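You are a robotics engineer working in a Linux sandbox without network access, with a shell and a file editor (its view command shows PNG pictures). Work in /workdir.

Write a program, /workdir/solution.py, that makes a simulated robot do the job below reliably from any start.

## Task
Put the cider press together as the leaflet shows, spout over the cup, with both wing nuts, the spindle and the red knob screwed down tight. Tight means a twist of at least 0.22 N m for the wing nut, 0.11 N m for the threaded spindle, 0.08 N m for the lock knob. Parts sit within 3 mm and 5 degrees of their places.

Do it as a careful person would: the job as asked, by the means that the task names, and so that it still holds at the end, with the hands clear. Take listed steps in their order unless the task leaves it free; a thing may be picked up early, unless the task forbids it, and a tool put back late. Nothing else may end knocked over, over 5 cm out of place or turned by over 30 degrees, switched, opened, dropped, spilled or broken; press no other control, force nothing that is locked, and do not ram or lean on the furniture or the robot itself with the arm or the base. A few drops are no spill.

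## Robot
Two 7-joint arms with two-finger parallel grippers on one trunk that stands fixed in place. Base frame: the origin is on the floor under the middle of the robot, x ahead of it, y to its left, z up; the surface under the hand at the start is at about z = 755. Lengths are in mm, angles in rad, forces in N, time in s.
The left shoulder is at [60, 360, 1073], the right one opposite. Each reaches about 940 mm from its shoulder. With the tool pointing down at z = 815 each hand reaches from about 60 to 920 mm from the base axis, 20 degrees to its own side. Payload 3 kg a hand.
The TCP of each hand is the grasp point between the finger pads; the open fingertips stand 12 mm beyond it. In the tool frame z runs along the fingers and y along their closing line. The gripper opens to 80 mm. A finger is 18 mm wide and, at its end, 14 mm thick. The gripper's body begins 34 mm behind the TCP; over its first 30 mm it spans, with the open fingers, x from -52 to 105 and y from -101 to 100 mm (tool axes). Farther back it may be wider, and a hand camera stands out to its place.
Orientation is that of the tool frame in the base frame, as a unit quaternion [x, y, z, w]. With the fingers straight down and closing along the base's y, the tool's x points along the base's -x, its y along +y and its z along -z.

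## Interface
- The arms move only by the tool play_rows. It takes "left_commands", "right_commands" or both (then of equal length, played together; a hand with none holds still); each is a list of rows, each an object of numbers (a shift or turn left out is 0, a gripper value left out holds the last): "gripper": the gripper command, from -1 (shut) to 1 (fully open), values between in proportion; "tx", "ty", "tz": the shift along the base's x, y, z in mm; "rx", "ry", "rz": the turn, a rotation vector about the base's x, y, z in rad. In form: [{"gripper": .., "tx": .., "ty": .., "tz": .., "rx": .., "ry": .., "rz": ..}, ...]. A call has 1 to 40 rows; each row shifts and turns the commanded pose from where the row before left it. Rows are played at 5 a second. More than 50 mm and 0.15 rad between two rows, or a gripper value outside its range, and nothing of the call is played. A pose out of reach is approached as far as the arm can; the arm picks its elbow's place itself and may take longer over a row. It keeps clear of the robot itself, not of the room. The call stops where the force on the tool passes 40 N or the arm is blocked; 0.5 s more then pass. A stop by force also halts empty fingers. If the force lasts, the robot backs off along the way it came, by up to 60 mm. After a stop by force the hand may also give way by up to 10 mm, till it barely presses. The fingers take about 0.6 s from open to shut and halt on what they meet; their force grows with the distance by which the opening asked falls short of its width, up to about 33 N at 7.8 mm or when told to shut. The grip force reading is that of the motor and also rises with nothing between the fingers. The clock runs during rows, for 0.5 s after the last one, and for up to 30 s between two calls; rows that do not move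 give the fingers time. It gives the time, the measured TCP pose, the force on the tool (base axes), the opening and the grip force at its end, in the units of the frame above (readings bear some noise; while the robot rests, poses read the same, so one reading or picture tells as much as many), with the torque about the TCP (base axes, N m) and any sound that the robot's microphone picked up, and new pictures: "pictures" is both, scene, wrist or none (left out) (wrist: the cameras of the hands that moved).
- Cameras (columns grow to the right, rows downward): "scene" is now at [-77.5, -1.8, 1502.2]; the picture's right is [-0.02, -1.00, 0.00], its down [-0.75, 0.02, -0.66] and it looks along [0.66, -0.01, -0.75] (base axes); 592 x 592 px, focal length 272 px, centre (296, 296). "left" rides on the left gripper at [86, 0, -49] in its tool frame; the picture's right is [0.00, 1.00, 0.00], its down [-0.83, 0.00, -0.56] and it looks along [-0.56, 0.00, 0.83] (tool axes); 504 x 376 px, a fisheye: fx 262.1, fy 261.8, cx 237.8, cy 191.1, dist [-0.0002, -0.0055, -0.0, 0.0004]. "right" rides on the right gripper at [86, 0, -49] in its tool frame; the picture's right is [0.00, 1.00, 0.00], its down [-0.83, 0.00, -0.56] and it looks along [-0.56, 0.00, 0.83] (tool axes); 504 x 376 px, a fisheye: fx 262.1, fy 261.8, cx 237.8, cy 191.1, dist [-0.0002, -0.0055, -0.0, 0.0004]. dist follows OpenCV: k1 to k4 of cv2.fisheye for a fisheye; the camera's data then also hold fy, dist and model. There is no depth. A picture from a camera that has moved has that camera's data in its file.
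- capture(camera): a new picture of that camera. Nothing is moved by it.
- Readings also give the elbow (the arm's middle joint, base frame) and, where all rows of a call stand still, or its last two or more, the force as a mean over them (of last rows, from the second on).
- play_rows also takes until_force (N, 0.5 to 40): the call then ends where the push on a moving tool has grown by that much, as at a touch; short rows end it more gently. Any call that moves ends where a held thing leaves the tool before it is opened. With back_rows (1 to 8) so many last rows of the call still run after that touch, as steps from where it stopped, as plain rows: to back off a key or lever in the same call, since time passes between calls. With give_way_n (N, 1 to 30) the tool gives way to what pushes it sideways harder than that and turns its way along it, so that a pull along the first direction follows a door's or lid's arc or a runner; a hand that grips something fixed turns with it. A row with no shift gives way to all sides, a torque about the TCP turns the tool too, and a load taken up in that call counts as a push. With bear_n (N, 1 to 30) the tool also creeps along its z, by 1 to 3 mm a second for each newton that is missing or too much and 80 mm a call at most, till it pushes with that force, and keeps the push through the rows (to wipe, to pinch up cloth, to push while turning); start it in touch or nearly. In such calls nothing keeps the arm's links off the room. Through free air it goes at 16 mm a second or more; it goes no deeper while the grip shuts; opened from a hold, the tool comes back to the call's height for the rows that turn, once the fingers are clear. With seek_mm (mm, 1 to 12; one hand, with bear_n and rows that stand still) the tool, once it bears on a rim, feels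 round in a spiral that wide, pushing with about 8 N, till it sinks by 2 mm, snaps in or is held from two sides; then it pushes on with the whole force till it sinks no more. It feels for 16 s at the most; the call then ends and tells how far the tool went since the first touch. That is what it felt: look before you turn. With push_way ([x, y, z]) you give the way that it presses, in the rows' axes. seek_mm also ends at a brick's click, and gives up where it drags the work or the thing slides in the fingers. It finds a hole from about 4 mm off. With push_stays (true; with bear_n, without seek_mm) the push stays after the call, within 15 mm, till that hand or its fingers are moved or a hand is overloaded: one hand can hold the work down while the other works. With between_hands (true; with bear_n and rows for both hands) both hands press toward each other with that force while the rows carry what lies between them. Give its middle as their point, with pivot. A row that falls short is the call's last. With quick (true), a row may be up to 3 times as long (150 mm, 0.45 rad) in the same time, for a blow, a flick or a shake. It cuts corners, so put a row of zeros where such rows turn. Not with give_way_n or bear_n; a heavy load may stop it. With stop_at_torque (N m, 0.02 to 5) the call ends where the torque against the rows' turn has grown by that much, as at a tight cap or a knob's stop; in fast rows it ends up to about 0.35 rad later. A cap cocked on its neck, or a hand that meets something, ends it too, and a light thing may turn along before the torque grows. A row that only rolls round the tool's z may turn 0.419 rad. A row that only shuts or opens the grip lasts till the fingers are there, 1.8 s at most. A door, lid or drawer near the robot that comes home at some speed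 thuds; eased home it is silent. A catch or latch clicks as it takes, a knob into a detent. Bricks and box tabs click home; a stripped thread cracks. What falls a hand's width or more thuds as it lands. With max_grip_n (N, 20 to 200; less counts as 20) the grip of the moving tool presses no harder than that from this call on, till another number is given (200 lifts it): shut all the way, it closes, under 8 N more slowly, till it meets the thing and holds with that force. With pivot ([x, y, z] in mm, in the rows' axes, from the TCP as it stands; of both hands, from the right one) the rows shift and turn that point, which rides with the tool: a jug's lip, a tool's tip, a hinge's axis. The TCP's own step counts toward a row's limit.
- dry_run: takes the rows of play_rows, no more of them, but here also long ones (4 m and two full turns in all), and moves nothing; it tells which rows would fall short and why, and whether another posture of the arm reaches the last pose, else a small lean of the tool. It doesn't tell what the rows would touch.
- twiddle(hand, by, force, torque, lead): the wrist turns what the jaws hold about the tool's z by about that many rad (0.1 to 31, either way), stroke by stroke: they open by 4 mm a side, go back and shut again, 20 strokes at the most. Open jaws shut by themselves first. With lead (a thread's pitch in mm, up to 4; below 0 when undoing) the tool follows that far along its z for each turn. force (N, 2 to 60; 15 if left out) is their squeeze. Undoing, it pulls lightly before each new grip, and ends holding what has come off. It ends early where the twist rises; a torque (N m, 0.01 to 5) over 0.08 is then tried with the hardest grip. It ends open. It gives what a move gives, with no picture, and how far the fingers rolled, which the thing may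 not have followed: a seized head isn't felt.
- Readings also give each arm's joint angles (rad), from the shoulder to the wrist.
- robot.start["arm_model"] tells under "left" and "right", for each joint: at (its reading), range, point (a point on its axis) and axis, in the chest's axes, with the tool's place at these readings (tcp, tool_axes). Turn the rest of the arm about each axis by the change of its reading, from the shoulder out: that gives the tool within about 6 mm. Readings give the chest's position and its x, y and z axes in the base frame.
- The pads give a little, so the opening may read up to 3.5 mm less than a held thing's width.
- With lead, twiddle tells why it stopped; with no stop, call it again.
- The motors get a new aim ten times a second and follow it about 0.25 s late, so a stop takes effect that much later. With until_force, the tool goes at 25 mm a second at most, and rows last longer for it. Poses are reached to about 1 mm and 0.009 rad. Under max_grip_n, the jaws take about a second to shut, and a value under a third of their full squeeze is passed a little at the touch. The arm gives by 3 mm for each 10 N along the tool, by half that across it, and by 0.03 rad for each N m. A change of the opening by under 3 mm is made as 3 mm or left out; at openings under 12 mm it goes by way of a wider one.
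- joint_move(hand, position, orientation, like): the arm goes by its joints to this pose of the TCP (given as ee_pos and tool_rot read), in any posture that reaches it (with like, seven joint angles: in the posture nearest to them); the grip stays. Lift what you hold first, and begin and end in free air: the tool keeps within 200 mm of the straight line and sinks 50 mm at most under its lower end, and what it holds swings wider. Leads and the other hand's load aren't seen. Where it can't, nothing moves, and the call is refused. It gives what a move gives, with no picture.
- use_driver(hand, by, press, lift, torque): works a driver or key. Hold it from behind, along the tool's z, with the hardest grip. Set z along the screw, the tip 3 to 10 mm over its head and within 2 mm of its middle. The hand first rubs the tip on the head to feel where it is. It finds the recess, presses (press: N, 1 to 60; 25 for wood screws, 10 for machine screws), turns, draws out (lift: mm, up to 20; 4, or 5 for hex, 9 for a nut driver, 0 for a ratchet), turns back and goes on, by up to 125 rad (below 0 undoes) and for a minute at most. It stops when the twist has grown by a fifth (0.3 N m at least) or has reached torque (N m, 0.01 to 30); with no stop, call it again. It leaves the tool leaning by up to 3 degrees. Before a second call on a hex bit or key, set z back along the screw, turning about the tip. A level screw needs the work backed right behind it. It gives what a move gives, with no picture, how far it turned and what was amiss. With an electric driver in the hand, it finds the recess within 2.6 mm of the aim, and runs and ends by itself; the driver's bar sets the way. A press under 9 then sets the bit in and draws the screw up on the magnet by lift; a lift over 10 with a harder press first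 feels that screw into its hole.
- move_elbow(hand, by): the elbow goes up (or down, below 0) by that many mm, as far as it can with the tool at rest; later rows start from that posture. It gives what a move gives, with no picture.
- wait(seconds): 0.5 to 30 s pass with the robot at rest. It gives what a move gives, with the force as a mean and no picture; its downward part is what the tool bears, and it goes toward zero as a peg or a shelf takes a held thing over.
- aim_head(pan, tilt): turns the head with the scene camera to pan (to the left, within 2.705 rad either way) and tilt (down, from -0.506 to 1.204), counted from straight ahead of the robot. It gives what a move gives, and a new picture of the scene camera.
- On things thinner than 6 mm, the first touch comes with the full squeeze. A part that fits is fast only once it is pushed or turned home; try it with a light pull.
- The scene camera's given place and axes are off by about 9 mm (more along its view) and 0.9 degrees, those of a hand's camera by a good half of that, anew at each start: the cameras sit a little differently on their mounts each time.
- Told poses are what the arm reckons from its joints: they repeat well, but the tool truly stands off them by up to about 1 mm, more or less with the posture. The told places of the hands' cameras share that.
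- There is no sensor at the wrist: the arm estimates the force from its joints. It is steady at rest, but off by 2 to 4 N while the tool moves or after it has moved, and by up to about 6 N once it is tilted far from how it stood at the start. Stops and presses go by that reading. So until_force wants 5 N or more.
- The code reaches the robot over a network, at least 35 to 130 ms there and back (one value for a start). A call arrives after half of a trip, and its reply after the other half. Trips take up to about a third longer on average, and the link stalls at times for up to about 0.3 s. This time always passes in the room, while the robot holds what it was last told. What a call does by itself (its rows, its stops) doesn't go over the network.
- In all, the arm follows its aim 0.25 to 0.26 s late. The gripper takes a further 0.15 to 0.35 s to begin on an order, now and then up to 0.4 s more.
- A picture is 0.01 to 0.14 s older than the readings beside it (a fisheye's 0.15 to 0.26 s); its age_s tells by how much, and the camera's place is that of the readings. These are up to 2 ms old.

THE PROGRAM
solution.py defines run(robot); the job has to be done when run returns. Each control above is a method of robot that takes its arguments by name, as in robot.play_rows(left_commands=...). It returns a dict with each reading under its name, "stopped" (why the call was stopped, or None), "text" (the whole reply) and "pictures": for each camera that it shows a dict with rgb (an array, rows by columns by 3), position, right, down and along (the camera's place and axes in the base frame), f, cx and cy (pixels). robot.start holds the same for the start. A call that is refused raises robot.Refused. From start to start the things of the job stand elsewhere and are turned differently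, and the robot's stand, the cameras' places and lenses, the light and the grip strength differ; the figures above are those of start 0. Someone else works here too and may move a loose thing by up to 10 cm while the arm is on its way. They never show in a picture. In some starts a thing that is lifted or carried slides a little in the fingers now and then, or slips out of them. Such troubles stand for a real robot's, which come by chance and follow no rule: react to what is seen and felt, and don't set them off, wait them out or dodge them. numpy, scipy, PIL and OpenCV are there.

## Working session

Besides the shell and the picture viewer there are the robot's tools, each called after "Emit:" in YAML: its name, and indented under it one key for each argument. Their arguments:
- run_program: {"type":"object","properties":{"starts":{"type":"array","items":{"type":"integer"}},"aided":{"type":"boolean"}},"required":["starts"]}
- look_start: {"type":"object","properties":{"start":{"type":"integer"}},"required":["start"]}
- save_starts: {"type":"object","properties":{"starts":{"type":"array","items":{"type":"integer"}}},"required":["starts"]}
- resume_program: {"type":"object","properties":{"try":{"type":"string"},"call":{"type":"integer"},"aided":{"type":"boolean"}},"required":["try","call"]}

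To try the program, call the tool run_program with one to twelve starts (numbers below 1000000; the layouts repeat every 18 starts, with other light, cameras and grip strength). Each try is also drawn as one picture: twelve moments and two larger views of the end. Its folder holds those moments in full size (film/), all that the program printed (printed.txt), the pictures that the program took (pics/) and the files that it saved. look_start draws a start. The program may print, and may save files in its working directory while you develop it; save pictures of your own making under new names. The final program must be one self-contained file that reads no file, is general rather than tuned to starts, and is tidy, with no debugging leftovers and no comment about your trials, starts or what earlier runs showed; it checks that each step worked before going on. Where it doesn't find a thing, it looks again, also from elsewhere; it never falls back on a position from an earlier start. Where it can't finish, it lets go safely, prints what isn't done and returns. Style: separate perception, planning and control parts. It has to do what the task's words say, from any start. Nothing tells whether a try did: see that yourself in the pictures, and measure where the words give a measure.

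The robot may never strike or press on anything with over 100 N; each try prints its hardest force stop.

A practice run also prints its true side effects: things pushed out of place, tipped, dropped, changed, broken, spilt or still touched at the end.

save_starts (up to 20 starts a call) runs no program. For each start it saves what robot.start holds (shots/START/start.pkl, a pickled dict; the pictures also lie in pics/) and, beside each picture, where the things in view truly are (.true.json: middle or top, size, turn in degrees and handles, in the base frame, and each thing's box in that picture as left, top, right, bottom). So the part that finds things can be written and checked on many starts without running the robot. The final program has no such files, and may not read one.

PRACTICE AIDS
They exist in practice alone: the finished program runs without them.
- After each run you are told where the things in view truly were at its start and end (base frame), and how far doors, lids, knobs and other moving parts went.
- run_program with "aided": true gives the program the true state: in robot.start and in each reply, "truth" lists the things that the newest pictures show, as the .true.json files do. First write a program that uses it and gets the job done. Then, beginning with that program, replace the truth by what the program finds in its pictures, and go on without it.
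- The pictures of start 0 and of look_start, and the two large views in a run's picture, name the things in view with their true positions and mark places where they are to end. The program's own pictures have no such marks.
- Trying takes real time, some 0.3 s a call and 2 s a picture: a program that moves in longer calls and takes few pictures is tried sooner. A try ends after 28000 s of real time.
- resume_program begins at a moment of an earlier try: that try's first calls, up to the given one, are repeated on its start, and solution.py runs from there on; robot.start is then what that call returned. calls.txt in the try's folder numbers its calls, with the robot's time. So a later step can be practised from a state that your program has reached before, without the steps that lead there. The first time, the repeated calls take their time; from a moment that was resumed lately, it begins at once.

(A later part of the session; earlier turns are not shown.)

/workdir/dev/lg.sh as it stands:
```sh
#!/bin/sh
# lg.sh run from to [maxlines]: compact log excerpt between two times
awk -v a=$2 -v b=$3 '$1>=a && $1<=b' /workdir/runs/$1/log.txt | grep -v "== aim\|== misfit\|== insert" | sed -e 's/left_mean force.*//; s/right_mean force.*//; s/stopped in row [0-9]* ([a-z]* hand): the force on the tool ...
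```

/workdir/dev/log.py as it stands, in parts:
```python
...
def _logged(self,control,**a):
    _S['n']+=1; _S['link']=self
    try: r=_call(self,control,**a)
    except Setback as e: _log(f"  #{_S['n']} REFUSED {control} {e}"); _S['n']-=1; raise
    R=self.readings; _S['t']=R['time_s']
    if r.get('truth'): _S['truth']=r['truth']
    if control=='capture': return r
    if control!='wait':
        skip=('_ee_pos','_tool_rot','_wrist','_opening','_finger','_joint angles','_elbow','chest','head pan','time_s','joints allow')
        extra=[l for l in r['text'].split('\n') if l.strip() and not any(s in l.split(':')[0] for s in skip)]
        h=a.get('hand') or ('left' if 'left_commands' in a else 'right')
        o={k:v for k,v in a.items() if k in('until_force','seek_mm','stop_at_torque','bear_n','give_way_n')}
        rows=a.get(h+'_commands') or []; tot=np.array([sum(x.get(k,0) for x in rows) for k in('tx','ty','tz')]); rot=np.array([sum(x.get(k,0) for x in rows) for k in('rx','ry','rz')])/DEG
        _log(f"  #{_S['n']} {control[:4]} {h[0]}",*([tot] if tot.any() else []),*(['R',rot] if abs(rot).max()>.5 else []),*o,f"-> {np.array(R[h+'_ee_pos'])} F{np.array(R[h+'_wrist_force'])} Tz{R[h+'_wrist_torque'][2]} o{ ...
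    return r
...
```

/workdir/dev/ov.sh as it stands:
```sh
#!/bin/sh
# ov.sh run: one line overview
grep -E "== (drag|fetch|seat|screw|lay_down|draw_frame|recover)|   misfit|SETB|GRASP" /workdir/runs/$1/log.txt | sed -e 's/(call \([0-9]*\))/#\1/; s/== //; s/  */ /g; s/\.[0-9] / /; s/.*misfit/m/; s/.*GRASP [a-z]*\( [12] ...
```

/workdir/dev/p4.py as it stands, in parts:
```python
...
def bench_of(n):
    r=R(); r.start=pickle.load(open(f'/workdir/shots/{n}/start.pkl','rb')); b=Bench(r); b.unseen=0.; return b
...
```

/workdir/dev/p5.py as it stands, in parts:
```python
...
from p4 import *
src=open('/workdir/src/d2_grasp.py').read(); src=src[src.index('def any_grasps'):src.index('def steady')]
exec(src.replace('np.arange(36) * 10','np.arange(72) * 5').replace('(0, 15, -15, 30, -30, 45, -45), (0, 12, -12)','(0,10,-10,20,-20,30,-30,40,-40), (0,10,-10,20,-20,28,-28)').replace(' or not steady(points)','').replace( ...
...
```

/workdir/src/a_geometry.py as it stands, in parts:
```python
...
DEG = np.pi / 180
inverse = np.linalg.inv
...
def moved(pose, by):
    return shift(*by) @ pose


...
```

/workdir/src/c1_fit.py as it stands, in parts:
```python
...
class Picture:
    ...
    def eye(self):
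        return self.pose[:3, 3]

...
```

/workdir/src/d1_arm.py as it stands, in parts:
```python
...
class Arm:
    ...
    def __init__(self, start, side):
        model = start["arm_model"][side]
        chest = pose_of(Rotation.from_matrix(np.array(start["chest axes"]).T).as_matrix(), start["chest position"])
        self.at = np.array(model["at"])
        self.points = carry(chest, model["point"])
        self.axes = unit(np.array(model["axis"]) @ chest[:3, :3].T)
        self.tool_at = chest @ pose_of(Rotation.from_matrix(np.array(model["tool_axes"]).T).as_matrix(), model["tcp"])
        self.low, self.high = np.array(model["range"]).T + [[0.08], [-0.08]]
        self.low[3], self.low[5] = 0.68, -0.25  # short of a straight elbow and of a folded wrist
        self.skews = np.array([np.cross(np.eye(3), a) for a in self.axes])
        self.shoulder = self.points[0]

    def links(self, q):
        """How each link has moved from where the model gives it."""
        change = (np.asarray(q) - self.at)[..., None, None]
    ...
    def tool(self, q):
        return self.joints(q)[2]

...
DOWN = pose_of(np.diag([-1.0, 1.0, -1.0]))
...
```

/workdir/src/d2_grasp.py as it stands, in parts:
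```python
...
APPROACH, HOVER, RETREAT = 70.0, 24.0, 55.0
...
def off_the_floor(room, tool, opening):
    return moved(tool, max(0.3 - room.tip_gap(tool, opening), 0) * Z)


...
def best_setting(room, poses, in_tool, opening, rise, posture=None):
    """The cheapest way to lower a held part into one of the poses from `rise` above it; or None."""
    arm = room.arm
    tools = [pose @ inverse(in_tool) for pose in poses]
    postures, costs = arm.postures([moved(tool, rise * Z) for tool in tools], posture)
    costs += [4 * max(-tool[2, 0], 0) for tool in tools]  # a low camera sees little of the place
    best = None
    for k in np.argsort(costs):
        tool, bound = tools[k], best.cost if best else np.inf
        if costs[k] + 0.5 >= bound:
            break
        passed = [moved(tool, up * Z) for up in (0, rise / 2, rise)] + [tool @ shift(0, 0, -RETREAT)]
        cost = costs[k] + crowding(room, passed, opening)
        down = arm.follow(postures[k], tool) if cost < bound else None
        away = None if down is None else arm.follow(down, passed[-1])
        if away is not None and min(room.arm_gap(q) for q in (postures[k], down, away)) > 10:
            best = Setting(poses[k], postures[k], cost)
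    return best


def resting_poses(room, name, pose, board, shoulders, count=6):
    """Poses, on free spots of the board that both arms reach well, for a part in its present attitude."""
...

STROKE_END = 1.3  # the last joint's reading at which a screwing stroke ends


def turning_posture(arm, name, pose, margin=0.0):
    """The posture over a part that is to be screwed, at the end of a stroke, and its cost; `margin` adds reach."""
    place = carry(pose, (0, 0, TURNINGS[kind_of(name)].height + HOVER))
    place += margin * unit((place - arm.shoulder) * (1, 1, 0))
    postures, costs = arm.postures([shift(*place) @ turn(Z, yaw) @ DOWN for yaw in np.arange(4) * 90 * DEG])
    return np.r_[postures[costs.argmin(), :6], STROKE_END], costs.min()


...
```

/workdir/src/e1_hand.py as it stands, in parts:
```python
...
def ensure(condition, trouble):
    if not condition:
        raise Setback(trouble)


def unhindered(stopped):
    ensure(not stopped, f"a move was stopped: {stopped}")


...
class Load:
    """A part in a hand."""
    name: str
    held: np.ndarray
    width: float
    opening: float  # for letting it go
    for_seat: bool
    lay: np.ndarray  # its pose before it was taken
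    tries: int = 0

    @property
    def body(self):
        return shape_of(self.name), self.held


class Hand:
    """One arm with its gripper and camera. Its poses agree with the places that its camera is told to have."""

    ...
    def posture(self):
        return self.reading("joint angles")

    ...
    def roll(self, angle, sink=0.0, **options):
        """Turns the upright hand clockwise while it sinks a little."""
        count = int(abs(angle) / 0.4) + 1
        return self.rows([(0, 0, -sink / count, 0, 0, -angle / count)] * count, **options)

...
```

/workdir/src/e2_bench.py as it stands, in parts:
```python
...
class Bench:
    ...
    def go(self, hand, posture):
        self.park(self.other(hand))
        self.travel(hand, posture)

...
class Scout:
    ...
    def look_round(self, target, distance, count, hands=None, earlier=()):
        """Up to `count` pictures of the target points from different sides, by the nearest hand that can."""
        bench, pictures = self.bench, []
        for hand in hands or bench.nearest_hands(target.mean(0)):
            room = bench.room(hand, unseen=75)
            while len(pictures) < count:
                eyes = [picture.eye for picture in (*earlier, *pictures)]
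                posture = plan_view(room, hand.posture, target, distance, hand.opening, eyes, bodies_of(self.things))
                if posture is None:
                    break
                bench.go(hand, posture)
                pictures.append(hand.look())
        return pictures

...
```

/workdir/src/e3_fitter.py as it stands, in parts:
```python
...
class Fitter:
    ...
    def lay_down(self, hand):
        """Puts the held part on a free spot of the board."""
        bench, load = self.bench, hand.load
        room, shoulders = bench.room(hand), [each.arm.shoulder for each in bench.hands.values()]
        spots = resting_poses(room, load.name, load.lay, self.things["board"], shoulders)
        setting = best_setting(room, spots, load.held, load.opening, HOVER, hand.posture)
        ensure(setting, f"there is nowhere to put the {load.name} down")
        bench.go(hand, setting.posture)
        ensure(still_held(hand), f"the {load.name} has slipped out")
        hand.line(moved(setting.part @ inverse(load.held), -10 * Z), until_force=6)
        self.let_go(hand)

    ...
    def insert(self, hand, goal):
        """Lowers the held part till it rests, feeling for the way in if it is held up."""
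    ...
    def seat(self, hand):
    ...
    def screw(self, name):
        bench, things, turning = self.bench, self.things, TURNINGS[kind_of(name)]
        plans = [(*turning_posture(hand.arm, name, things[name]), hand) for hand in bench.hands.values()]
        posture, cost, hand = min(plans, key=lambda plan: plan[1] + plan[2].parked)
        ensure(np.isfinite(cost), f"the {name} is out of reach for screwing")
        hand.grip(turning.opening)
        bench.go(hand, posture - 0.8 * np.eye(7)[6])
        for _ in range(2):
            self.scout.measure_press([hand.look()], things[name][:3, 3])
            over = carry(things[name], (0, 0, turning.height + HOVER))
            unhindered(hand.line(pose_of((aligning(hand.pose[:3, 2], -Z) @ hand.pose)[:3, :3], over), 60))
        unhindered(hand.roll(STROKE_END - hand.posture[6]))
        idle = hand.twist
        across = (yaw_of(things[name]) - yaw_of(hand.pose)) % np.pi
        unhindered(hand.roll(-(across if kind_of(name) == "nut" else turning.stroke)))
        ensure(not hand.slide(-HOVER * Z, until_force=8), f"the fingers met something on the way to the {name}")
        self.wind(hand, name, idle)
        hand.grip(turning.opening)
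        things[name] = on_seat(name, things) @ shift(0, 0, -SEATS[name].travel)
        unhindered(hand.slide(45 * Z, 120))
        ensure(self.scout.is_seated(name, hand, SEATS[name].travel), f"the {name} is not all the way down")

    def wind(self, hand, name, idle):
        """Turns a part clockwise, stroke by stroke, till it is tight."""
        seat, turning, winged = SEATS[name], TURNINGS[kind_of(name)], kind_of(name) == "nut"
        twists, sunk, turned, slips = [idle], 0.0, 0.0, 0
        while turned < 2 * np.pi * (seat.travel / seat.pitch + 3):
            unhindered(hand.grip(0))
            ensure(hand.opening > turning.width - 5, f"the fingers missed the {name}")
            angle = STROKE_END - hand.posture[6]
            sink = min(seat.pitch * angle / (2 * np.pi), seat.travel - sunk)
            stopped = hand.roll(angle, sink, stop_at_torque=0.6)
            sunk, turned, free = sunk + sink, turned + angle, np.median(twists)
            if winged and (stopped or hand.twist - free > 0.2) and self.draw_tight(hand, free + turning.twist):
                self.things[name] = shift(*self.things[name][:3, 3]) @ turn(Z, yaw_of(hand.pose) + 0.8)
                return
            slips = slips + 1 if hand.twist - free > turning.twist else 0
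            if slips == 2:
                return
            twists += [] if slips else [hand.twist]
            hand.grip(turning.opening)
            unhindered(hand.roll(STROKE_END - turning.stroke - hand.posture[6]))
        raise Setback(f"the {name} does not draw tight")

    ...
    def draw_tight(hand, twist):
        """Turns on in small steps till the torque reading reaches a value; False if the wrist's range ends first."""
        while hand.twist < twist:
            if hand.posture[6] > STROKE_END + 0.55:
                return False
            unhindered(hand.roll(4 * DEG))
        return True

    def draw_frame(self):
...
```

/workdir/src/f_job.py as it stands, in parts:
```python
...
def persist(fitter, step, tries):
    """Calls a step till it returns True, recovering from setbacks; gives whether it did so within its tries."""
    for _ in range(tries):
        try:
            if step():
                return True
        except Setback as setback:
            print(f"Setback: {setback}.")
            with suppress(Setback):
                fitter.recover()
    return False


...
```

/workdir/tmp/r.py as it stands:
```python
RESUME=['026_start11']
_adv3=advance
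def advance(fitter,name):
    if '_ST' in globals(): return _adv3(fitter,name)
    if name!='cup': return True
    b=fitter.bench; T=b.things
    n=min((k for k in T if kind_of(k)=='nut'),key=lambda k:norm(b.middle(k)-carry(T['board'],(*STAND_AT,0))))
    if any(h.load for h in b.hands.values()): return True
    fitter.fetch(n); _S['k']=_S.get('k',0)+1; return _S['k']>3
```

View /workdir/tmp/a.png

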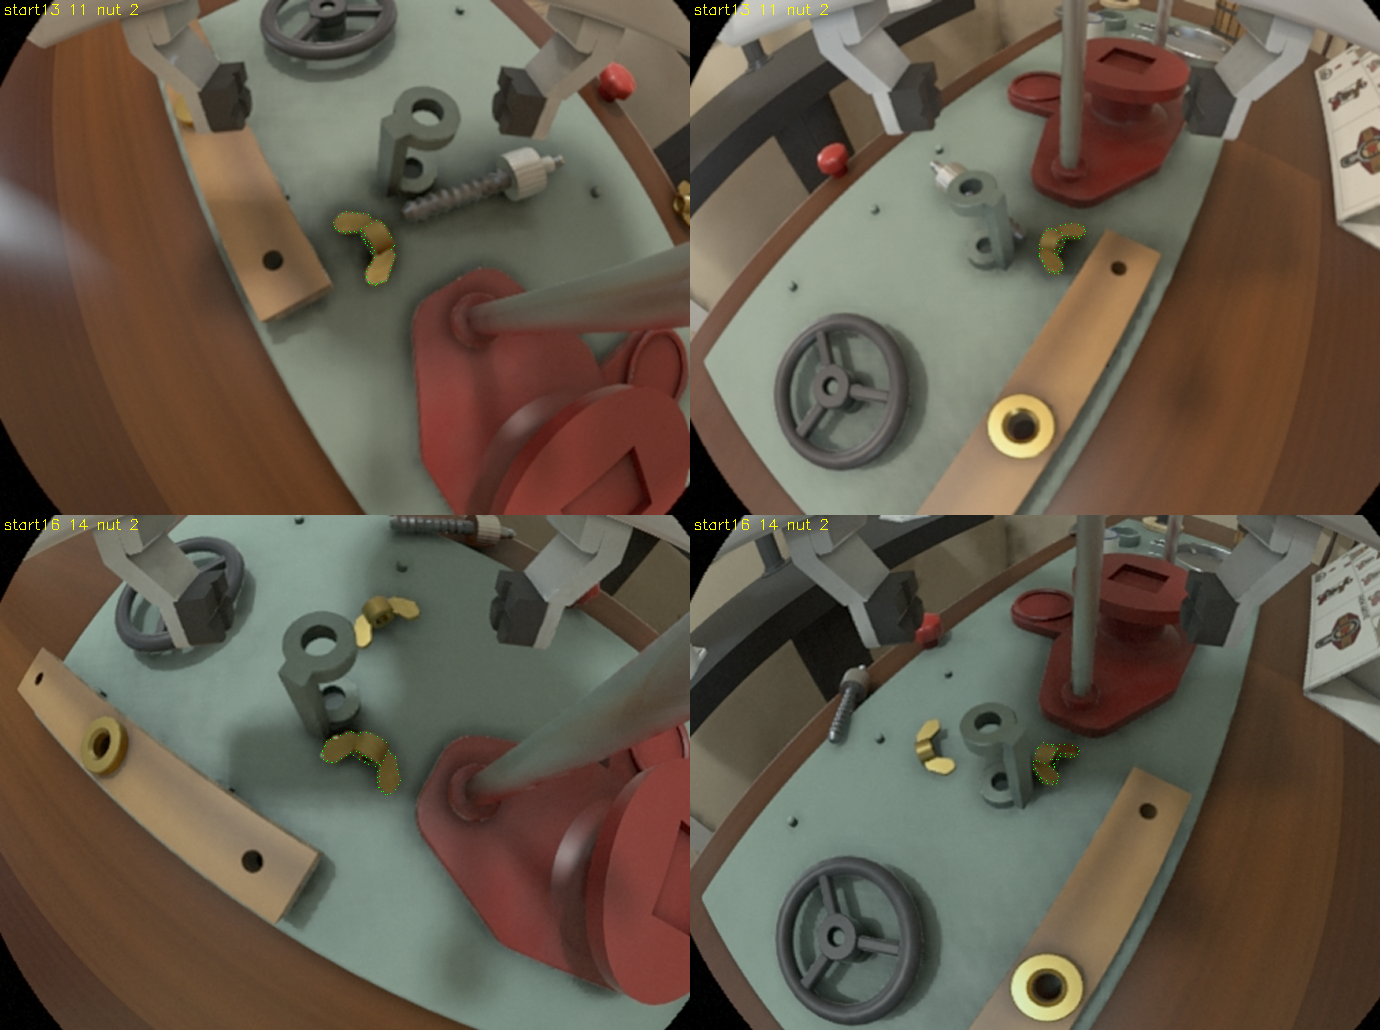

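```bash
cd /workdir && python3 - <<'E'
import re
p='src/d2_grasp.py'; s=open(p).read()
s=s.replace("""    tools = [pose @ inverse(in_tool) for pose in poses]
    postures, costs = arm.postures([moved(tool, rise * Z) for tool in tools], posture)
    costs += [4 * max(-tool[2, 0], 0) for tool in tools]  # a low camera sees little of the place
""","""    tools = [off_the_floor(room, pose @ inverse(in_tool), opening) for pose in poses]
    postures, costs = arm.postures([moved(tool, rise * Z) for tool in tools], posture)
    costs += [4 * max(-tool[2, 0], 0) for tool in tools]  # a low camera sees little of the place
    costs += [0.5 * (tool @ in_tool - pose)[2, 3] for tool, pose in zip(tools, poses)]  # the part would fall this far
""")
open(p,'w').write(s)
p='src/e3_fitter.py'; s=open(p).read()
s=s.replace("""        spots = resting_poses(room, load.name, load.lay, self.things["board"], shoulders)
        setting = best_setting(room, spots, load.held, load.opening, HOVER, hand.posture)
        ensure(setting, f"there is nowhere to put the {load.name} down")
""","""        attitudes = load.lay, DOWN @ load.held, hand.pose @ load.held
        spots = (resting_poses(room, load.name, attitude, self.things["board"], shoulders, count)
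                 for count in (6, 40) for attitude in attitudes)
        settings = (best_setting(room, poses, load.held, load.opening, HOVER, hand.posture) for poses in spots)
        setting = next(filter(None, settings), None)
        ensure(setting, f"there is nowhere to put the {load.name} down")
""")
open(p,'w').write(s)
p='src/f_job.py'; s=open(p).read()
s=s.replace('''    for _ in range(tries):
        try:
            if step():
                return True
        except Setback as setback:
            print(f"Setback: {setback}.")
''','''    for _ in range(tries):
        try:
            if step():
                return True
        except Setback as setback:
            print(f"Setback: {setback}.")
''')
open(p,'w').write(s)
E
cat >> dev/log.py <<'E'
_said={}
_print=print
def print(*a,**k):
    if 'file' not in k and a and str(a[0]).startswith('Setback'):
        _said[a[0]]=_said.get(a[0],0)+1
        if _said[a[0]]>1: return
        a=(f"{_S['t']:.0f} "+a[0][9:90],)
    _print(*a,**k)
E
printf "RESUME=['028_start11']\nDONE=('nut 1',)\n" > tmp/r.py; sh dev/build.sh dev/log.py dev/resume.py tmp/r.py; sed -n '431,432p' runs/028_start11/calls.txt | cut -c1-100
```

```text
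431 653.2 s capture
432 658.2 s joint_move
```

Emit:
resume_program:
  try: "028_start11"
  call: 431
  aided: true

```text
start 11: the program did not end by itself; ended at 14775 s after 13803 calls; force stops 0; side effects: press nut is still touched; picture: runs/029_start11/film.png
truly, at the start (base frame, mm): enamel juice cup middle [530.0, 145.0, 787.0], turned -90.0 degrees; cup strainer middle [456.0, 232.0, 768.0], turned 171.0 degrees; spouted pan middle [662.0, 190.0, 786.0], turned -90.0 degrees; slatted cage middle [699.0, 358.0, 804.0], turned 153.0 degrees; pressing disc middle [473.0, 368.0, 785.0], turned 31.0 degrees; cross beam middle [720.0, -290.0, 790.0], turned -90.0 degrees; hand wheel middle [620.0, -335.0, 785.0], turned -90.0 degrees; wing nut middle [453.0, -199.0, 763.0], turned -133.0 degrees; wing nut middle [438.0, -262.0, 763.0], turned 154.0 degrees; threaded spindle middle [580.0, -187.0, 778.0], turned 101.0 degrees; lock knob middle [484.0, -143.0, 782.0], turned -1.0 degrees; press frame middle [618.0, -20.0, 877.0], turned -90.0 degrees; cider making board middle [615.0, -20.0, 793.0], turned -90.0 degrees
truly, at the end (base frame, mm): enamel juice cup middle [562.0, -20.0, 799.0], turned -81.0 degrees; cup strainer middle [561.0, -21.0, 815.0], turned 134.0 degrees; spouted pan middle [636.0, -21.0, 842.0], turned -90.0 degrees; slatted cage middle [648.0, -21.0, 877.0], turned 59.0 degrees; pressing disc middle [648.0, -22.0, 911.0], turned -66.0 degrees; cross beam middle [649.0, -22.0, 972.0], turned -91.0 degrees; hand wheel middle [620.0, -335.0, 785.0], turned -90.0 degrees; wing nut middle [651.0, 79.0, 997.0], turned -27.0 degrees; wing nut middle [649.0, -121.0, 989.0], turned 130.0 degrees; threaded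 spindle middle [580.0, -187.0, 778.0], turned 101.0 degrees; lock knob middle [484.0, -143.0, 782.0], turned -1.0 degrees; press frame middle [618.0, -21.0, 877.0], turned -91.0 degrees; cider making board middle [615.0, -20.0, 793.0], turned -90.0 degrees; leaflet middle [940.0, 232.0, 888.0], turned -87.0 degrees
state /runs/028_start11/state_0431.pkl 0.0
```

```bash
cd /workdir; sh dev/ov.sh 029_start11 | cut -c1-1500; wc -l runs/029_start11/log.txt; tail -4 runs/029_start11/log.txt | cut -c1-250; du -sh runs/029_start11
```

```text
 653 draw_frame #434| 653 lay_down nut 2 #434| 662 fetch nut 2 #439|G left cost5.1 [-90 1 0] w40.0 o51.5| 687 seat nut 2 #460|m 0.5 0.7| 702 screw nut 2 #473|
13807 runs/029_start11/log.txt
14771.0   #14230 play l -> [ 651.8   78.1 1003.2] F[ 2.9 -2.   1.7] Tz0.07 o15.2 q7=2.07 left_mean force: [2.87, -1.96, 1.58] right_mean force: [-1.56, -0.77, -2.4]
14771.7   #14231 play l [0.  0.  0.2] R [ 0.   0.  44.1] stop_at_torque -> [ 651.8   78.1 1003.2] F[ 2.9 -2.   1.6] Tz0.07 o15.2 q7=2.07 left hand out of reach, approached as far as the arm can: row 1 (row 1: joint 7 at its end (1 is at the shoulder)
14772.9   #14232 play l -> [ 651.8   78.1 1003.2] F[ 2.9 -1.9  1.7] Tz0.07 o50.3 q7=2.07 left_mean force: [2.87, -1.96, 1.58] right_mean force: [-1.56, -0.79, -2.38]
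14773.6   #14233 play l R [  0.    0.  224.1] -> [ 651.8   78.1 1003.2] F[ 2.9 -2.   1.6] Tz0.08 o50.3 q7=2.07 left hand out of reach, approached as far as the arm can: row 1 (row 1: joint 7 at its end (1 is at the shoulder); short by 0.0 mm and 0.38
15M	runs/029_start11
```

```bash
cd /workdir; awk '$1>=700 && $1<=740' runs/029_start11/log.txt | sed -e 's/left_mean force.*//; s/  */ /g' | cut -c1-420 | head -32
```

```text
 700.1 #470 play l -> [ 652.1 80.7 1000.9] F[ 1.1 -0.6 2. ] Tz-0.27 o51.1 q7=0.72 
 701.3 #471 play l [ 4.1 54.8 -1.4] -> [655.6 135.6 999.3] F[ 1.6 -0.1 2.4] Tz-0.27 o51.1 q7=0.72
 702.3 == misfit nut 2 (call 473)
 702.3 [10] press frame p[7] [615.2 -21.8 878. ] y-1.6 t0.1 c0.8 e0.60 s0.2 err[-2.8 0.2 1. ] tilt0 0.2s
 702.3 [11] track nut 2 p[7] [653. 77.8 997.2] y13.8 t0.6 c1.6 e0.72 s1.0 err[0. 0.8 0.2] tilt0 0.2s
 702.3 misfit 0.5 mm 0.7 deg
 702.3 == screw nut 2 (call 473)
 703.5 #474 play l -> [655.6 135.4 999.3] F[1.4 0.2 2.2] Tz-0.26 o51.1 q7=0.72 
 705.4 #475 join l -> [ 606.1 98.4 1195.2] F[-0.5 0.3 -0.1] Tz-0.08 o51.1 q7=0.91
 707.2 #476 join l -> [ 651.7 76.5 1026.9] F[-0.1 -1.7 2.1] Tz-0.04 o51.1 q7=0.50
 708.2 [12] press frame p[8] [615.2 -21.4 877.5] y-1.6 t0.1 c1.5 e0.53 s0.4 err[-2.8 0.6 0.5] tilt0 0.2s
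 709.1 #479 play l [-0.3 -0.1 -0.4] -> [ 651.7 76.5 1027. ] F[ 0.3 -1.3 1.8] Tz-0.04 o51.1 q7=0.51
 710.2 [13] press frame p[9] [615.1 -21.3 877.5] y-1.6 t0.1 c1.4 e0.52 s0.4 err[-2.9 0.7 0.5] tilt0 0.2s
 711.2 #482 play l [-0.3 -0. -0.4] -> [ 650.9 76.4 1025.9] F[ 0.8 -0.8 2.3] Tz-0.04 o51.1 q7=0.51
 712.1 #483 play l R [ 0. 0. -45.4] -> [ 651.3 76.6 1025.8] F[-1.4 -1.2 0.7] Tz-0.1 o51.1 q7=-0.26
 713.3 #484 play l R [ 0. 0. 57.8] -> [ 651.2 77.2 1026.3] F[-0.5 -0.7 -1.4] Tz-0.06 o51.1 q7=0.73
 714.8 #485 play l [ 0. 0. -24.] until_force -> [ 651.6 76.5 1001.9] F[ 1.6 -1.5 1. ] Tz-0.06 o51.1 q7=0.72
 714.8 == wind left nut 2 (call 485)
 716.4 #486 play l -> [ 651.5 76.9 1001.8] F[ 1. -0.3 0.8] Tz-0.06 o16.3 q7=0.72 
 717.4 #487 play l [ 0. 0. -0.1] R [ 0. 0. -33.2] stop_at_torque -> [ 651.6 77.5 1001.9] F[-0.9 1.6 0.7] Tz-0.01 o16.3 q7=0.16
 718.5 #488 play l -> [ 651.5 76.6 1001.9] F[ 1. -0.6 -0.4] Tz-0.08 o50.3 q7=0.16 
 720.4 #489 play l R [ 0. 0. 114.8] -> [ 651.1 76.5 1001.9] F[-0.3 -1.4 -0.2] Tz-0.12 o50.3 q7=2.08
 721.8 #490 play l -> [ 651.3 77.5 1002.6] F[0.3 2. 2.1] Tz-0.08 o15.2 q7=2.08 
 723.9 #491 play l [0. 0. 0.2] R [ 0. 0. 44.4] stop_at_torque -> [ 651.8 78.1 1003. ] F[0.4 3.7 3.5] Tz-0.24 o15.2 q7=2.07 left hand out of reach, approached as far as the arm can: row 2 (row 2: joint 7 at its end (1 is at the shoulder); short by 0.0 mm and 0.175 rad)
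 725.5 #492 play l -> [ 651.8 78.2 1003. ] F[-1. -1.4 0.9] Tz-0.22 o50.3 q7=2.07 
 726.3 #493 play l R [ 0. 0. 224.2] -> [ 651.8 78. 1002.9] F[ 0.6 -2.1 0.2] Tz-0.21 o50.3 q7=2.07 left hand out of reach, approached as far as the arm can: row 1 (row 1: joint 7 at its end (1 is at the shoulder); short by 2.0 mm and 0.384 rad)
 727.6 #494 play l -> [ 651.8 78.1 1003. ] F[ 1.8 -1.9 0.8] Tz-0.19 o15.2 q7=2.07 
 728.4 #495 play l [0. 0. 0.2] R [ 0. 0. 44.] stop_at_torque -> [ 651.8 78.1 1003. ] F[ 1.8 -2.1 0.9] Tz-0.2 o15.2 q7=2.07 left hand out of reach, approached as far as the arm can: row 1 (row 1: joint 7 at its end (1 is at the shoulder); short by 0.0 mm and 0.384 rad)
 729.7 #496 play l -> [ 651.8 78.1 1003.1] F[ 1.5 -2.2 0.9] Tz-0.21 o50.3 q7=2.07 
 730.5 #497 play l R [ 0. 0. 224.] -> [ 651.8 78.1 1003.1] F[ 1.5 -2.2 0.9] Tz-0.2 o50.3 q7=2.07 left hand out of reach, approached as far as the arm can: row 1 (row 1: joint 7 at its end (1 is at the shoulder); short by 0.0 mm and 0.384 rad)
 731.8 #498 play l -> [ 651.8 78.1 1003. ] F[ 1.5 -2.2 0.8] Tz-0.21 o15.2 q7=2.07 
 732.6 #499 play l [0. 0. 0.2] R [ 0. 0. 44.] stop_at_torque -> [ 651.8 78.1 1003. ] F[ 1.5 -2.1 0.8] Tz-0.21 o15.2 q7=2.07 left hand out of reach, approached as far as the arm can: row 1 (row 1: joint 7 at its end (1 is at the shoulder); short by 0.0 mm and 0.384 rad)
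```

```bash
cd /workdir && rm -f runs/029_start11/calls.txt.bak; python3 - <<'E'
def sub(p,a,b):
    s=open(p).read(); assert a in s,(p,a); open(p,'w').write(s.replace(a,b))
sub('src/d1_arm.py','''        self.shoulder = self.points[0]
''','''        self.shoulder = self.points[0]
        self.clockwise = np.sign(self.axes[6] @ self.tool_at[:3, 2])  # the last joint's sense when it screws down
        self.stroke_end = (self.high if self.clockwise > 0 else self.low)[6] - 0.7 * self.clockwise
''')
sub('src/d2_grasp.py','''STROKE_END = 1.3  # the last joint's reading at which a screwing stroke ends


''','')
sub('src/d2_grasp.py','''the end of a stroke, and its cost''','''the end of a stroke, and its cost''')
sub('src/d2_grasp.py','''"""The posture over a part that is to be screwed, at the end of a stroke, and its cost; `margin` adds reach."""''','''"""The posture over a part that is to be screwed, late in a stroke, and its cost; `margin` adds reach."""''')
sub('src/d2_grasp.py','''np.r_[postures[costs.argmin(), :6], STROKE_END]''','''np.r_[postures[costs.argmin(), :6], arm.stroke_end - 0.8 * arm.clockwise]''')
sub('src/e1_hand.py','''    @property
    def parked(self):''','''    @property
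    def stroke_left(self):
        """How far the hand may still turn clockwise till a screwing stroke ends."""
        return self.arm.clockwise * (self.arm.stroke_end - self.posture[6])

    @property
    def parked(self):''')
p='src/e3_fitter.py'
sub(p,'bench.go(hand, posture - 0.8 * np.eye(7)[6])','bench.go(hand, posture)')
sub(p,'hand.roll(STROKE_END - hand.posture[6])','hand.roll(hand.stroke_left)')
sub(p,'''        twists, sunk, turned, slips = [idle], 0.0, 0.0, 0
        while turned < 2 * np.pi * (seat.travel / seat.pitch + 3):
''','''        twists, sunk, slips = [idle], 0.0, 0
        for _ in range(int(2 * np.pi * (seat.travel / seat.pitch + 3) / turning.stroke)):
''')
sub(p,'angle = STROKE_END - hand.posture[6]','angle = hand.stroke_left')
sub(p,'sunk, turned, free = sunk + sink, turned + angle, np.median(twists)','sunk, free = sunk + sink, np.median(twists)')
sub(p,'hand.roll(STROKE_END - turning.stroke - hand.posture[6])','hand.roll(hand.stroke_left - turning.stroke)')
sub(p,'''        while hand.twist < twist:
            if hand.posture[6] > STROKE_END + 0.55:
                return False
            unhindered(hand.roll(4 * DEG))
        return True
''','''        for _ in range(int((hand.stroke_left + 0.6) / (4 * DEG))):
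            if hand.twist > twist:
                break
            unhindered(hand.roll(4 * DEG))
        return hand.twist > twist
''')
sub('dev/log.py',"    _S['n']+=1; _S['link']=self\n","""    _S['n']+=1; _S['link']=self
    _S.setdefault('t0',time.time()); _S.setdefault('n0',_S['n'])
    if time.time()-_S['t0']>globals().get('REAL',3300) or _S['n']-_S['n0']>1600: raise RuntimeError('watchdog')
""")
E
grep -n "STROKE_END\|while " src/*.py; printf "RESUME=['028_start11']\nDONE=('nut 1',)\nREAL=1200\n" > tmp/r.py; sh dev/build.sh dev/log.py dev/resume.py tmp/r.py; python3 - <<'E'
import sys; sys.path.insert(0,'/workdir/dev')
from p4 import *
b=bench_of(11)
for h in b.hands.values(): print(h.side,h.arm.clockwise,h.arm.stroke_end,h.arm.low,h.arm.high)
E
```

```text
src/c3_search.py:216:    while heights[max(k - 1, 0):k + 2].min() < heights[k]:
src/d1_arm.py:214:        while chain[0]:
src/d2_grasp.py:28:    posture: np.ndarray  # while the part hovers over its place
src/d2_grasp.py:127:    """How much a part's points come near other things while it makes a series of shifts."""
src/e1_hand.py:132:        """Turns the upright hand clockwise while it sinks a little."""
src/e2_bench.py:25:        """The hand's room while the other arm is parked."""
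src/e2_bench.py:73:            while len(pictures) < count:
src/f_job.py:46:        while undone and persist(fitter, lambda: advance(fitter, undone[0]), 24):
right 1.0 1.29694 [-2.78 -1.65 -2.78  0.68 -2.78 -0.25 -3.57] [2.78 1.65 2.78 2.96 2.78 3.04 2.  ]
left -1.0 -2.8677400000000004 [-2.78 -1.65 -2.78  0.68 -2.78 -0.25 -3.57] [2.78 1.65 2.78 2.96 2.78 3.04 2.  ]
```

Emit:
resume_program:
  try: "028_start11"
  call: 431
  aided: true

```text
start 11: the program ran to its end; ended at 1159 s after 336 calls; force stops 0; side effects: none; picture: runs/030_start11/film.png
truly, at the start (base frame, mm): enamel juice cup middle [530.0, 145.0, 787.0], turned -90.0 degrees; cup strainer middle [456.0, 232.0, 768.0], turned 171.0 degrees; spouted pan middle [662.0, 190.0, 786.0], turned -90.0 degrees; slatted cage middle [699.0, 358.0, 804.0], turned 153.0 degrees; pressing disc middle [473.0, 368.0, 785.0], turned 31.0 degrees; cross beam middle [720.0, -290.0, 790.0], turned -90.0 degrees; hand wheel middle [620.0, -335.0, 785.0], turned -90.0 degrees; wing nut middle [453.0, -199.0, 763.0], turned -133.0 degrees; wing nut middle [438.0, -262.0, 763.0], turned 154.0 degrees; threaded spindle middle [580.0, -187.0, 778.0], turned 101.0 degrees; lock knob middle [484.0, -143.0, 782.0], turned -1.0 degrees; press frame middle [618.0, -20.0, 877.0], turned -90.0 degrees; cider making board middle [615.0, -20.0, 793.0], turned -90.0 degrees
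truly, at the end (base frame, mm): enamel juice cup middle [562.0, -20.0, 799.0], turned -83.0 degrees; cup strainer middle [563.0, -21.0, 815.0], turned 132.0 degrees; spouted pan middle [637.0, -23.0, 842.0], turned -92.0 degrees; slatted cage middle [649.0, -23.0, 877.0], turned 57.0 degrees; pressing disc middle [648.0, -24.0, 911.0], turned -68.0 degrees; cross beam middle [649.0, -24.0, 972.0], turned -92.0 degrees; hand wheel middle [650.0, -24.0, 1016.0], turned -62.0 degrees; wing nut middle [654.0, 77.0, 989.0], turned -42.0 degrees; wing nut middle [646.0, -123.0, 989.0], turned 122.0 degrees; threaded spindle middle [649.0, -24.0, 980.0], turned -163.0 degrees; lock knob middle [649.0, -24.0, 1038.0], turned 85.0 degrees
state /runs/028_start11/state_0431.pkl 3.5
The press is put together.
sim 1159 real 799 cpu 29
```

```bash
cd /workdir; sh dev/ov.sh 030_start11 | cut -c1-2500
```

```text
 649 draw_frame #434| 649 lay_down nut 2 #434| 659 fetch nut 2 #439|G left cost5.3 [90 0 0] w40.0 o51.5| 690 seat nut 2 #462|m 0.9 0.7| 707 screw nut 2 #478|m 1.2 0.7| 828 fetch spindle #554|G right cost5.5 [70 0 0] w25.8 o41.0| 859 seat spindle #575|m 0.4 0.8| 874 screw spindle #587|m 0.6 0.3| 969 fetch wheel #641|G right cost4.4 [0 0 0] w60.7 o70.6| 993 seat wheel #660|m 0.7 0.6|1009 fetch knob #675|G right cost2.6 [0 0 0] w29.9 o44.8|1034 seat knob #694|m 1.4 1.0|1049 screw knob #709|m 0.8 1.1|
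```

```bash
cd /workdir && for r in "795 828" "880 969" "1034 1160"; do set -- $r; sh dev/lg.sh 030_start11 $1 $2 200 170 | grep -v "o50.3\|o36\.\|o40\.\|o35\." | sed -e 's/play //; s/stop_at_torque//; s/\[0. 0. /[/g; s/F\[[^]]*\]//' | cut -c1-130; echo; done
```

```text
 797.2 #532 l -> [651.9 77.2 995.9]  Tz-0.13 o15.5 
 799.4 #533 l [-0.6] R [-173.2]  -> [652.7 76.9 995.1]  Tz-0.1 o15.2
 804.9 #536 l -> [652.1 76.9 994.8]  Tz-0.01 o15.5 
 807.2 #537 l [-0.6] R [-173.2]  -> [652.4 76.7 994.4]  Tz-0.02 o15.2
 812.8 #540 l -> [651.6 77.1 992.9]  Tz-0.07 o15.5 
 814.9 #541 l [-0.6] R [-173.4]  -> [652.9 76.8 992.3]  Tz-0.01 o15.2
 820.5 #544 l -> [652. 77.2 993.1]  Tz0.04 o15.9 
 821.7 #545 l [-0.2] R [-172.8]  -> [652.9 76.6 993.1]  Tz-0.04 o15.5 stopped in row 4 (left hand): the torque grew by the 
 822.5 #546 l R [-4.] -> [652.6 77. 993.1]  Tz0.1 o15.2
 823.2 #547 l R [-4.] -> [652.6 77.1 993.1]  Tz0.3 o15.2
 824.0 #548 l R [-4.] -> [652.6 77.1 993.1]  Tz0.3 o15.5
 824.7 #549 l R [-4.] -> [652.6 77. 993.1]  Tz0.4 o15.9
 825.5 #550 l R [-4.] -> [652.6 76.9 993.1]  Tz0.79 o16.6

 881.5 [32] press frame p[20] [615. -24.4 877.6] y-1.6 t0.0 c1.2 e0.59 s0.5 err[-3. -2.4 0.6] tilt0
 883.6 [33] press frame p[21] [615.1 -24.4 877.6] y-1.6 t0.0 c1.2 e0.58 s0.4 err[-2.9 -2.4 0.6] tilt0
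 890.1 == wind right spindle (call 599)
 891.0 #600 r -> [648.4 -23.7 1017.2]  Tz0.08 o25.5 
 894.0 #601 r [-1.2] R [-254.3]  -> [649. -23.5 1015.8]  Tz0.11 o25.2
 898.8 #604 r -> [648.3 -23.7 1015.6]  Tz0.06 o25.5 
 901.6 #605 r [-1.2] R [-251.7]  -> [649.1 -23.9 1014.9]  Tz-0.01 o25.5
 906.6 #608 r -> [648.4 -23.8 1015.2]  Tz0.13 o25.2 
 909.6 #609 r [-1.2] R [-252.6]  -> [649. -23.5 1014.1]  Tz0.02 o25.2
 914.8 #612 r -> [648.6 -23.7 1013.7]  Tz0.06 o25.5 
 917.6 #613 r [-1.2] R [-251.6]  -> [648.7 -23.7 1012.4]  Tz0.05 o25.5
 922.6 #616 r -> [648.7 -23.5 1012.2]  Tz0.03 o25.2 
 925.6 #617 r [-1.2] R [-252.2]  -> [648.7 -23.7 1011.]  Tz0.09 o25.2
 930.5 #620 r -> [648.5 -24. 1010.6]  Tz0.11 o25.5 
 933.3 #621 r [-1.2] R [-251.5]  -> [648.9 -23.7 1009.8]  Tz0.06 o25.5
 938.5 #624 r -> [648.8 -23.8 1009.7]  Tz0.03 o25.5 
 941.3 #625 r [-1.2] R [-251.8]  -> [648.9 -23.4 1008.6]  Tz0.03 o25.5
 945.9 #628 r -> [648.3 -23.9 1009.2]  Tz0.08 o24.8 
 948.7 #629 r [-1.2] R [-251.6]  -> [648.9 -23.8 1008.1]  Tz0.02 o24.8
 953.7 #632 r -> [648.8 -23.3 1008.]  Tz0.17 o25.5 
 957.0 #633 r [-0.2] R [-252.1]  -> [648.8 -23.3 1008.4]  Tz0.57 o25.2
 962.2 #636 r -> [648.8 -23.6 1008.]  Tz0.13 o25.2 
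 966.5 #637 r R [-251.3]  -> [648.5 -23.5 1008.4]  Tz0.53 o25.2

1034.8 [54] held knob p[36] [484.7 -143.7 854.5] y-0.9 t1.0 c0.9 e0.66 s0.8 err[1.7 -0.7 -0.5] tilt0
1034.8 == seat knob (call 694)
1036.7 #695 join r -> [508.4 -116.3 1045.2]  Tz0.09 o28.5
1038.6 #696 join r -> [647.9 -22.7 1079.8]  Tz-0.06 o28.5
1039.7 [55] held knob p[37] [648.2 -24.1 1071.4] y27.7 t0.4 c0.7 e0.74 s0.8 err[0.2 -1.1 0.4] tilt1
1039.7 [56] press frame p[37] [615.1 -24.5 877.7] y-2.0 t0.0 c1.6 e0.62 s0.3 err[-2.9 -2.5 0.7] tilt0
1039.7 [57] track beam p[37] [649.3 -23.9 971.8] y-2.2 t0.0 c1.3 e0.69 s0.7 err[0.3 0.1 -0.2] tilt0
1039.7 aim [1. 0.1 -27.2] [0.3 -0.2 0.] held [0.6 0.1 23.] [-2.3 -0.2 -100.]
1041.2 #699 r [1. 0.1 -15.2] -> [648.7 -23.3 1064.3]  Tz0.15 o28.5
1042.3 [58] held knob p[38] [648.6 -24.4 1056.3] y27.7 t0.6 c0.6 e0.74 s0.8 err[-0.4 -1.4 1.3] tilt1
1042.3 [59] press frame p[38] [615.1 -24.6 877.6] y-2.0 t0.0 c1.5 e0.58 s0.4 err[-2.9 -2.6 0.6] tilt0
1042.3 [60] track beam p[38] [649.2 -24.1 971.8] y-2.2 t0.0 c1.6 e0.74 s0.7 err[0.2 -0.1 -0.2] tilt0
1042.3 aim [0.6 0.3 -12.1] [-0.3 0.5 -0.] held [0.9 0.2 22.6] [-0.6 -0.1 -100.]
1043.7 #702 r [0.6 0.3 -4.1] -> [649.7 -22.9 1060.]  Tz0.15 o28.5
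1044.7 [61] held knob p[39] [649.6 -24.2 1052.3] y27.6 t0.5 c0.7 e0.72 s0.8 err[-0.4 -1.2 1.3] tilt1
1044.7 [62] press frame p[39] [615.1 -24.5 877.7] y-2.0 t0.0 c1.5 e0.60 s0.3 err[-2.9 -2.5 0.7] tilt0
1044.7 [63] track beam p[39] [649.3 -24.2 971.8] y-2.2 t0.0 c1.3 e0.72 s0.7 err[0.3 -0.2 -0.2] tilt0
1044.7 aim [-0.3 0.1 -8.1] [-0.2 0.4 -0.] held [1. 0.3 22.6] [-0.9 -0.1 -100.]
1046.5 #705 r [-13.1] until_force -> [649. -23.6 1053.8]  Tz0.18 o28.5 TOUCH
1047.6 #706 r -> [649.8 -22.4 1053.7]  Tz0.12 o44.4 
1048.8 #707 r [-0.8 -0.6 55.] -> [648.7 -23.5 1108.1]  Tz0.08 o44.4
1049.8 [64] press frame p[40] [615.2 -24.6 877.7] y-2.0 t0.0 c1.4 e0.61 s0.3 err[-2.8 -2.6 0.7] tilt0
1049.8 [65] track knob p[40] [649.2 -24.6 1045.7] y28.9 t0.9 c1.7 e0.70 s0.9 err[0.2 -0.6 0.7] tilt0
1049.8 misfit 1.4 mm 1.0 deg
1049.8 == screw knob (call 709)
1054.2 [66] press frame p[41] [615.2 -24.6 877.8] y-2.0 t0.0 c1.4 e0.59 s0.5 err[-2.8 -2.6 0.8] tilt0
1056.5 [67] press frame p[42] [615.5 -24.7 877.8] y-2.0 t0.0 c1.5 e0.59 s0.4 err[-2.5 -2.7 0.8] tilt0
1063.1 == wind right knob (call 720)
1064.2 #721 r -> [649.4 -23.1 1052.8]  Tz0.19 o28.5 
1067.2 #722 r [-0.7] R [-255.1]  -> [648.5 -23.2 1051.8]  Tz0.14 o28.5
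1073.0 #725 r -> [649.2 -23.4 1051.3]  Tz0.06 o28.9 
1076.2 #726 r [-0.7] R [-253.8]  -> [648.6 -23.2 1050.3]  Tz0.15 o28.9
1081.5 #729 r -> [649.5 -23.4 1049.7]  Tz0.21 o28.9 
1084.4 #730 r [-0.7] R [-253.2]  -> [648.7 -23. 1048.6]  Tz0.07 o28.9
1089.5 #733 r -> [649.2 -23.3 1048.8]  Tz0.08 o29.2 
1092.4 #734 r [-0.7] R [-253.9]  -> [648.7 -23.2 1047.8]  Tz0.17 o29.2
1097.5 #737 r -> [649.1 -23.4 1047.1]  Tz0.0 o28.9 
1100.4 #738 r [-0.7] R [-253.1]  -> [648.8 -23.6 1046.6]  Tz0.11 o28.9
1105.7 #741 r -> [649.2 -23.6 1047.]  Tz0.07 o29.2 
1108.7 #742 r [-0.7] R [-254.1]  -> [648.8 -23.7 1046.1]  Tz0.06 o29.2
1113.9 #745 r -> [649.3 -23.6 1045.1]  Tz0.13 o29.2 
1117.0 #746 r [-0.7] R [-253.2]  -> [648.9 -23.4 1044.4]  Tz0.08 o29.2
1122.2 #749 r -> [649.6 -23.3 1044.1]  Tz0.32 o28.9 
1125.3 #750 r [-0.7] R [-254.]  -> [648.7 -23.4 1043.2]  Tz0.08 o28.9
1130.5 #753 r -> [649.5 -23.6 1042.8]  Tz0.11 o29.2 
1132.9 #754 r [-0.4] R [-252.9]  -> [649.3 -23.8 1042.6]  Tz0.25 o29.2 stopped in row 8 (right hand): the torque grew by t
1137.0 #757 r -> [649.1 -23.5 1042.7]  Tz0.12 o28.9 
1142.0 #758 r R [-257.5]  -> [649.1 -23.3 1042.9]  Tz0.36 o29.2
1147.2 #761 r -> [649.2 -23.4 1042.9]  Tz0.19 o28.5 
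1153.0 #762 r R [-253.2]  -> [649.1 -23.4 1042.9]  Tz0.5 o29.2
1155.9 [68] press frame p[43] [615.7 -24.5 877.8] y-2.2 t0.0 c1.3 e0.60 s0.4 err[-2.3 -2.5 0.8] tilt0
1155.9 [69] track knob p[43] [649.3 -24. 1039.1] y31.4 t1.0 c1.6 e0.70 s0.9 err[0.3 -0. 1.1] tilt0
1155.9 misfit 0.8 mm 1.1 deg
```

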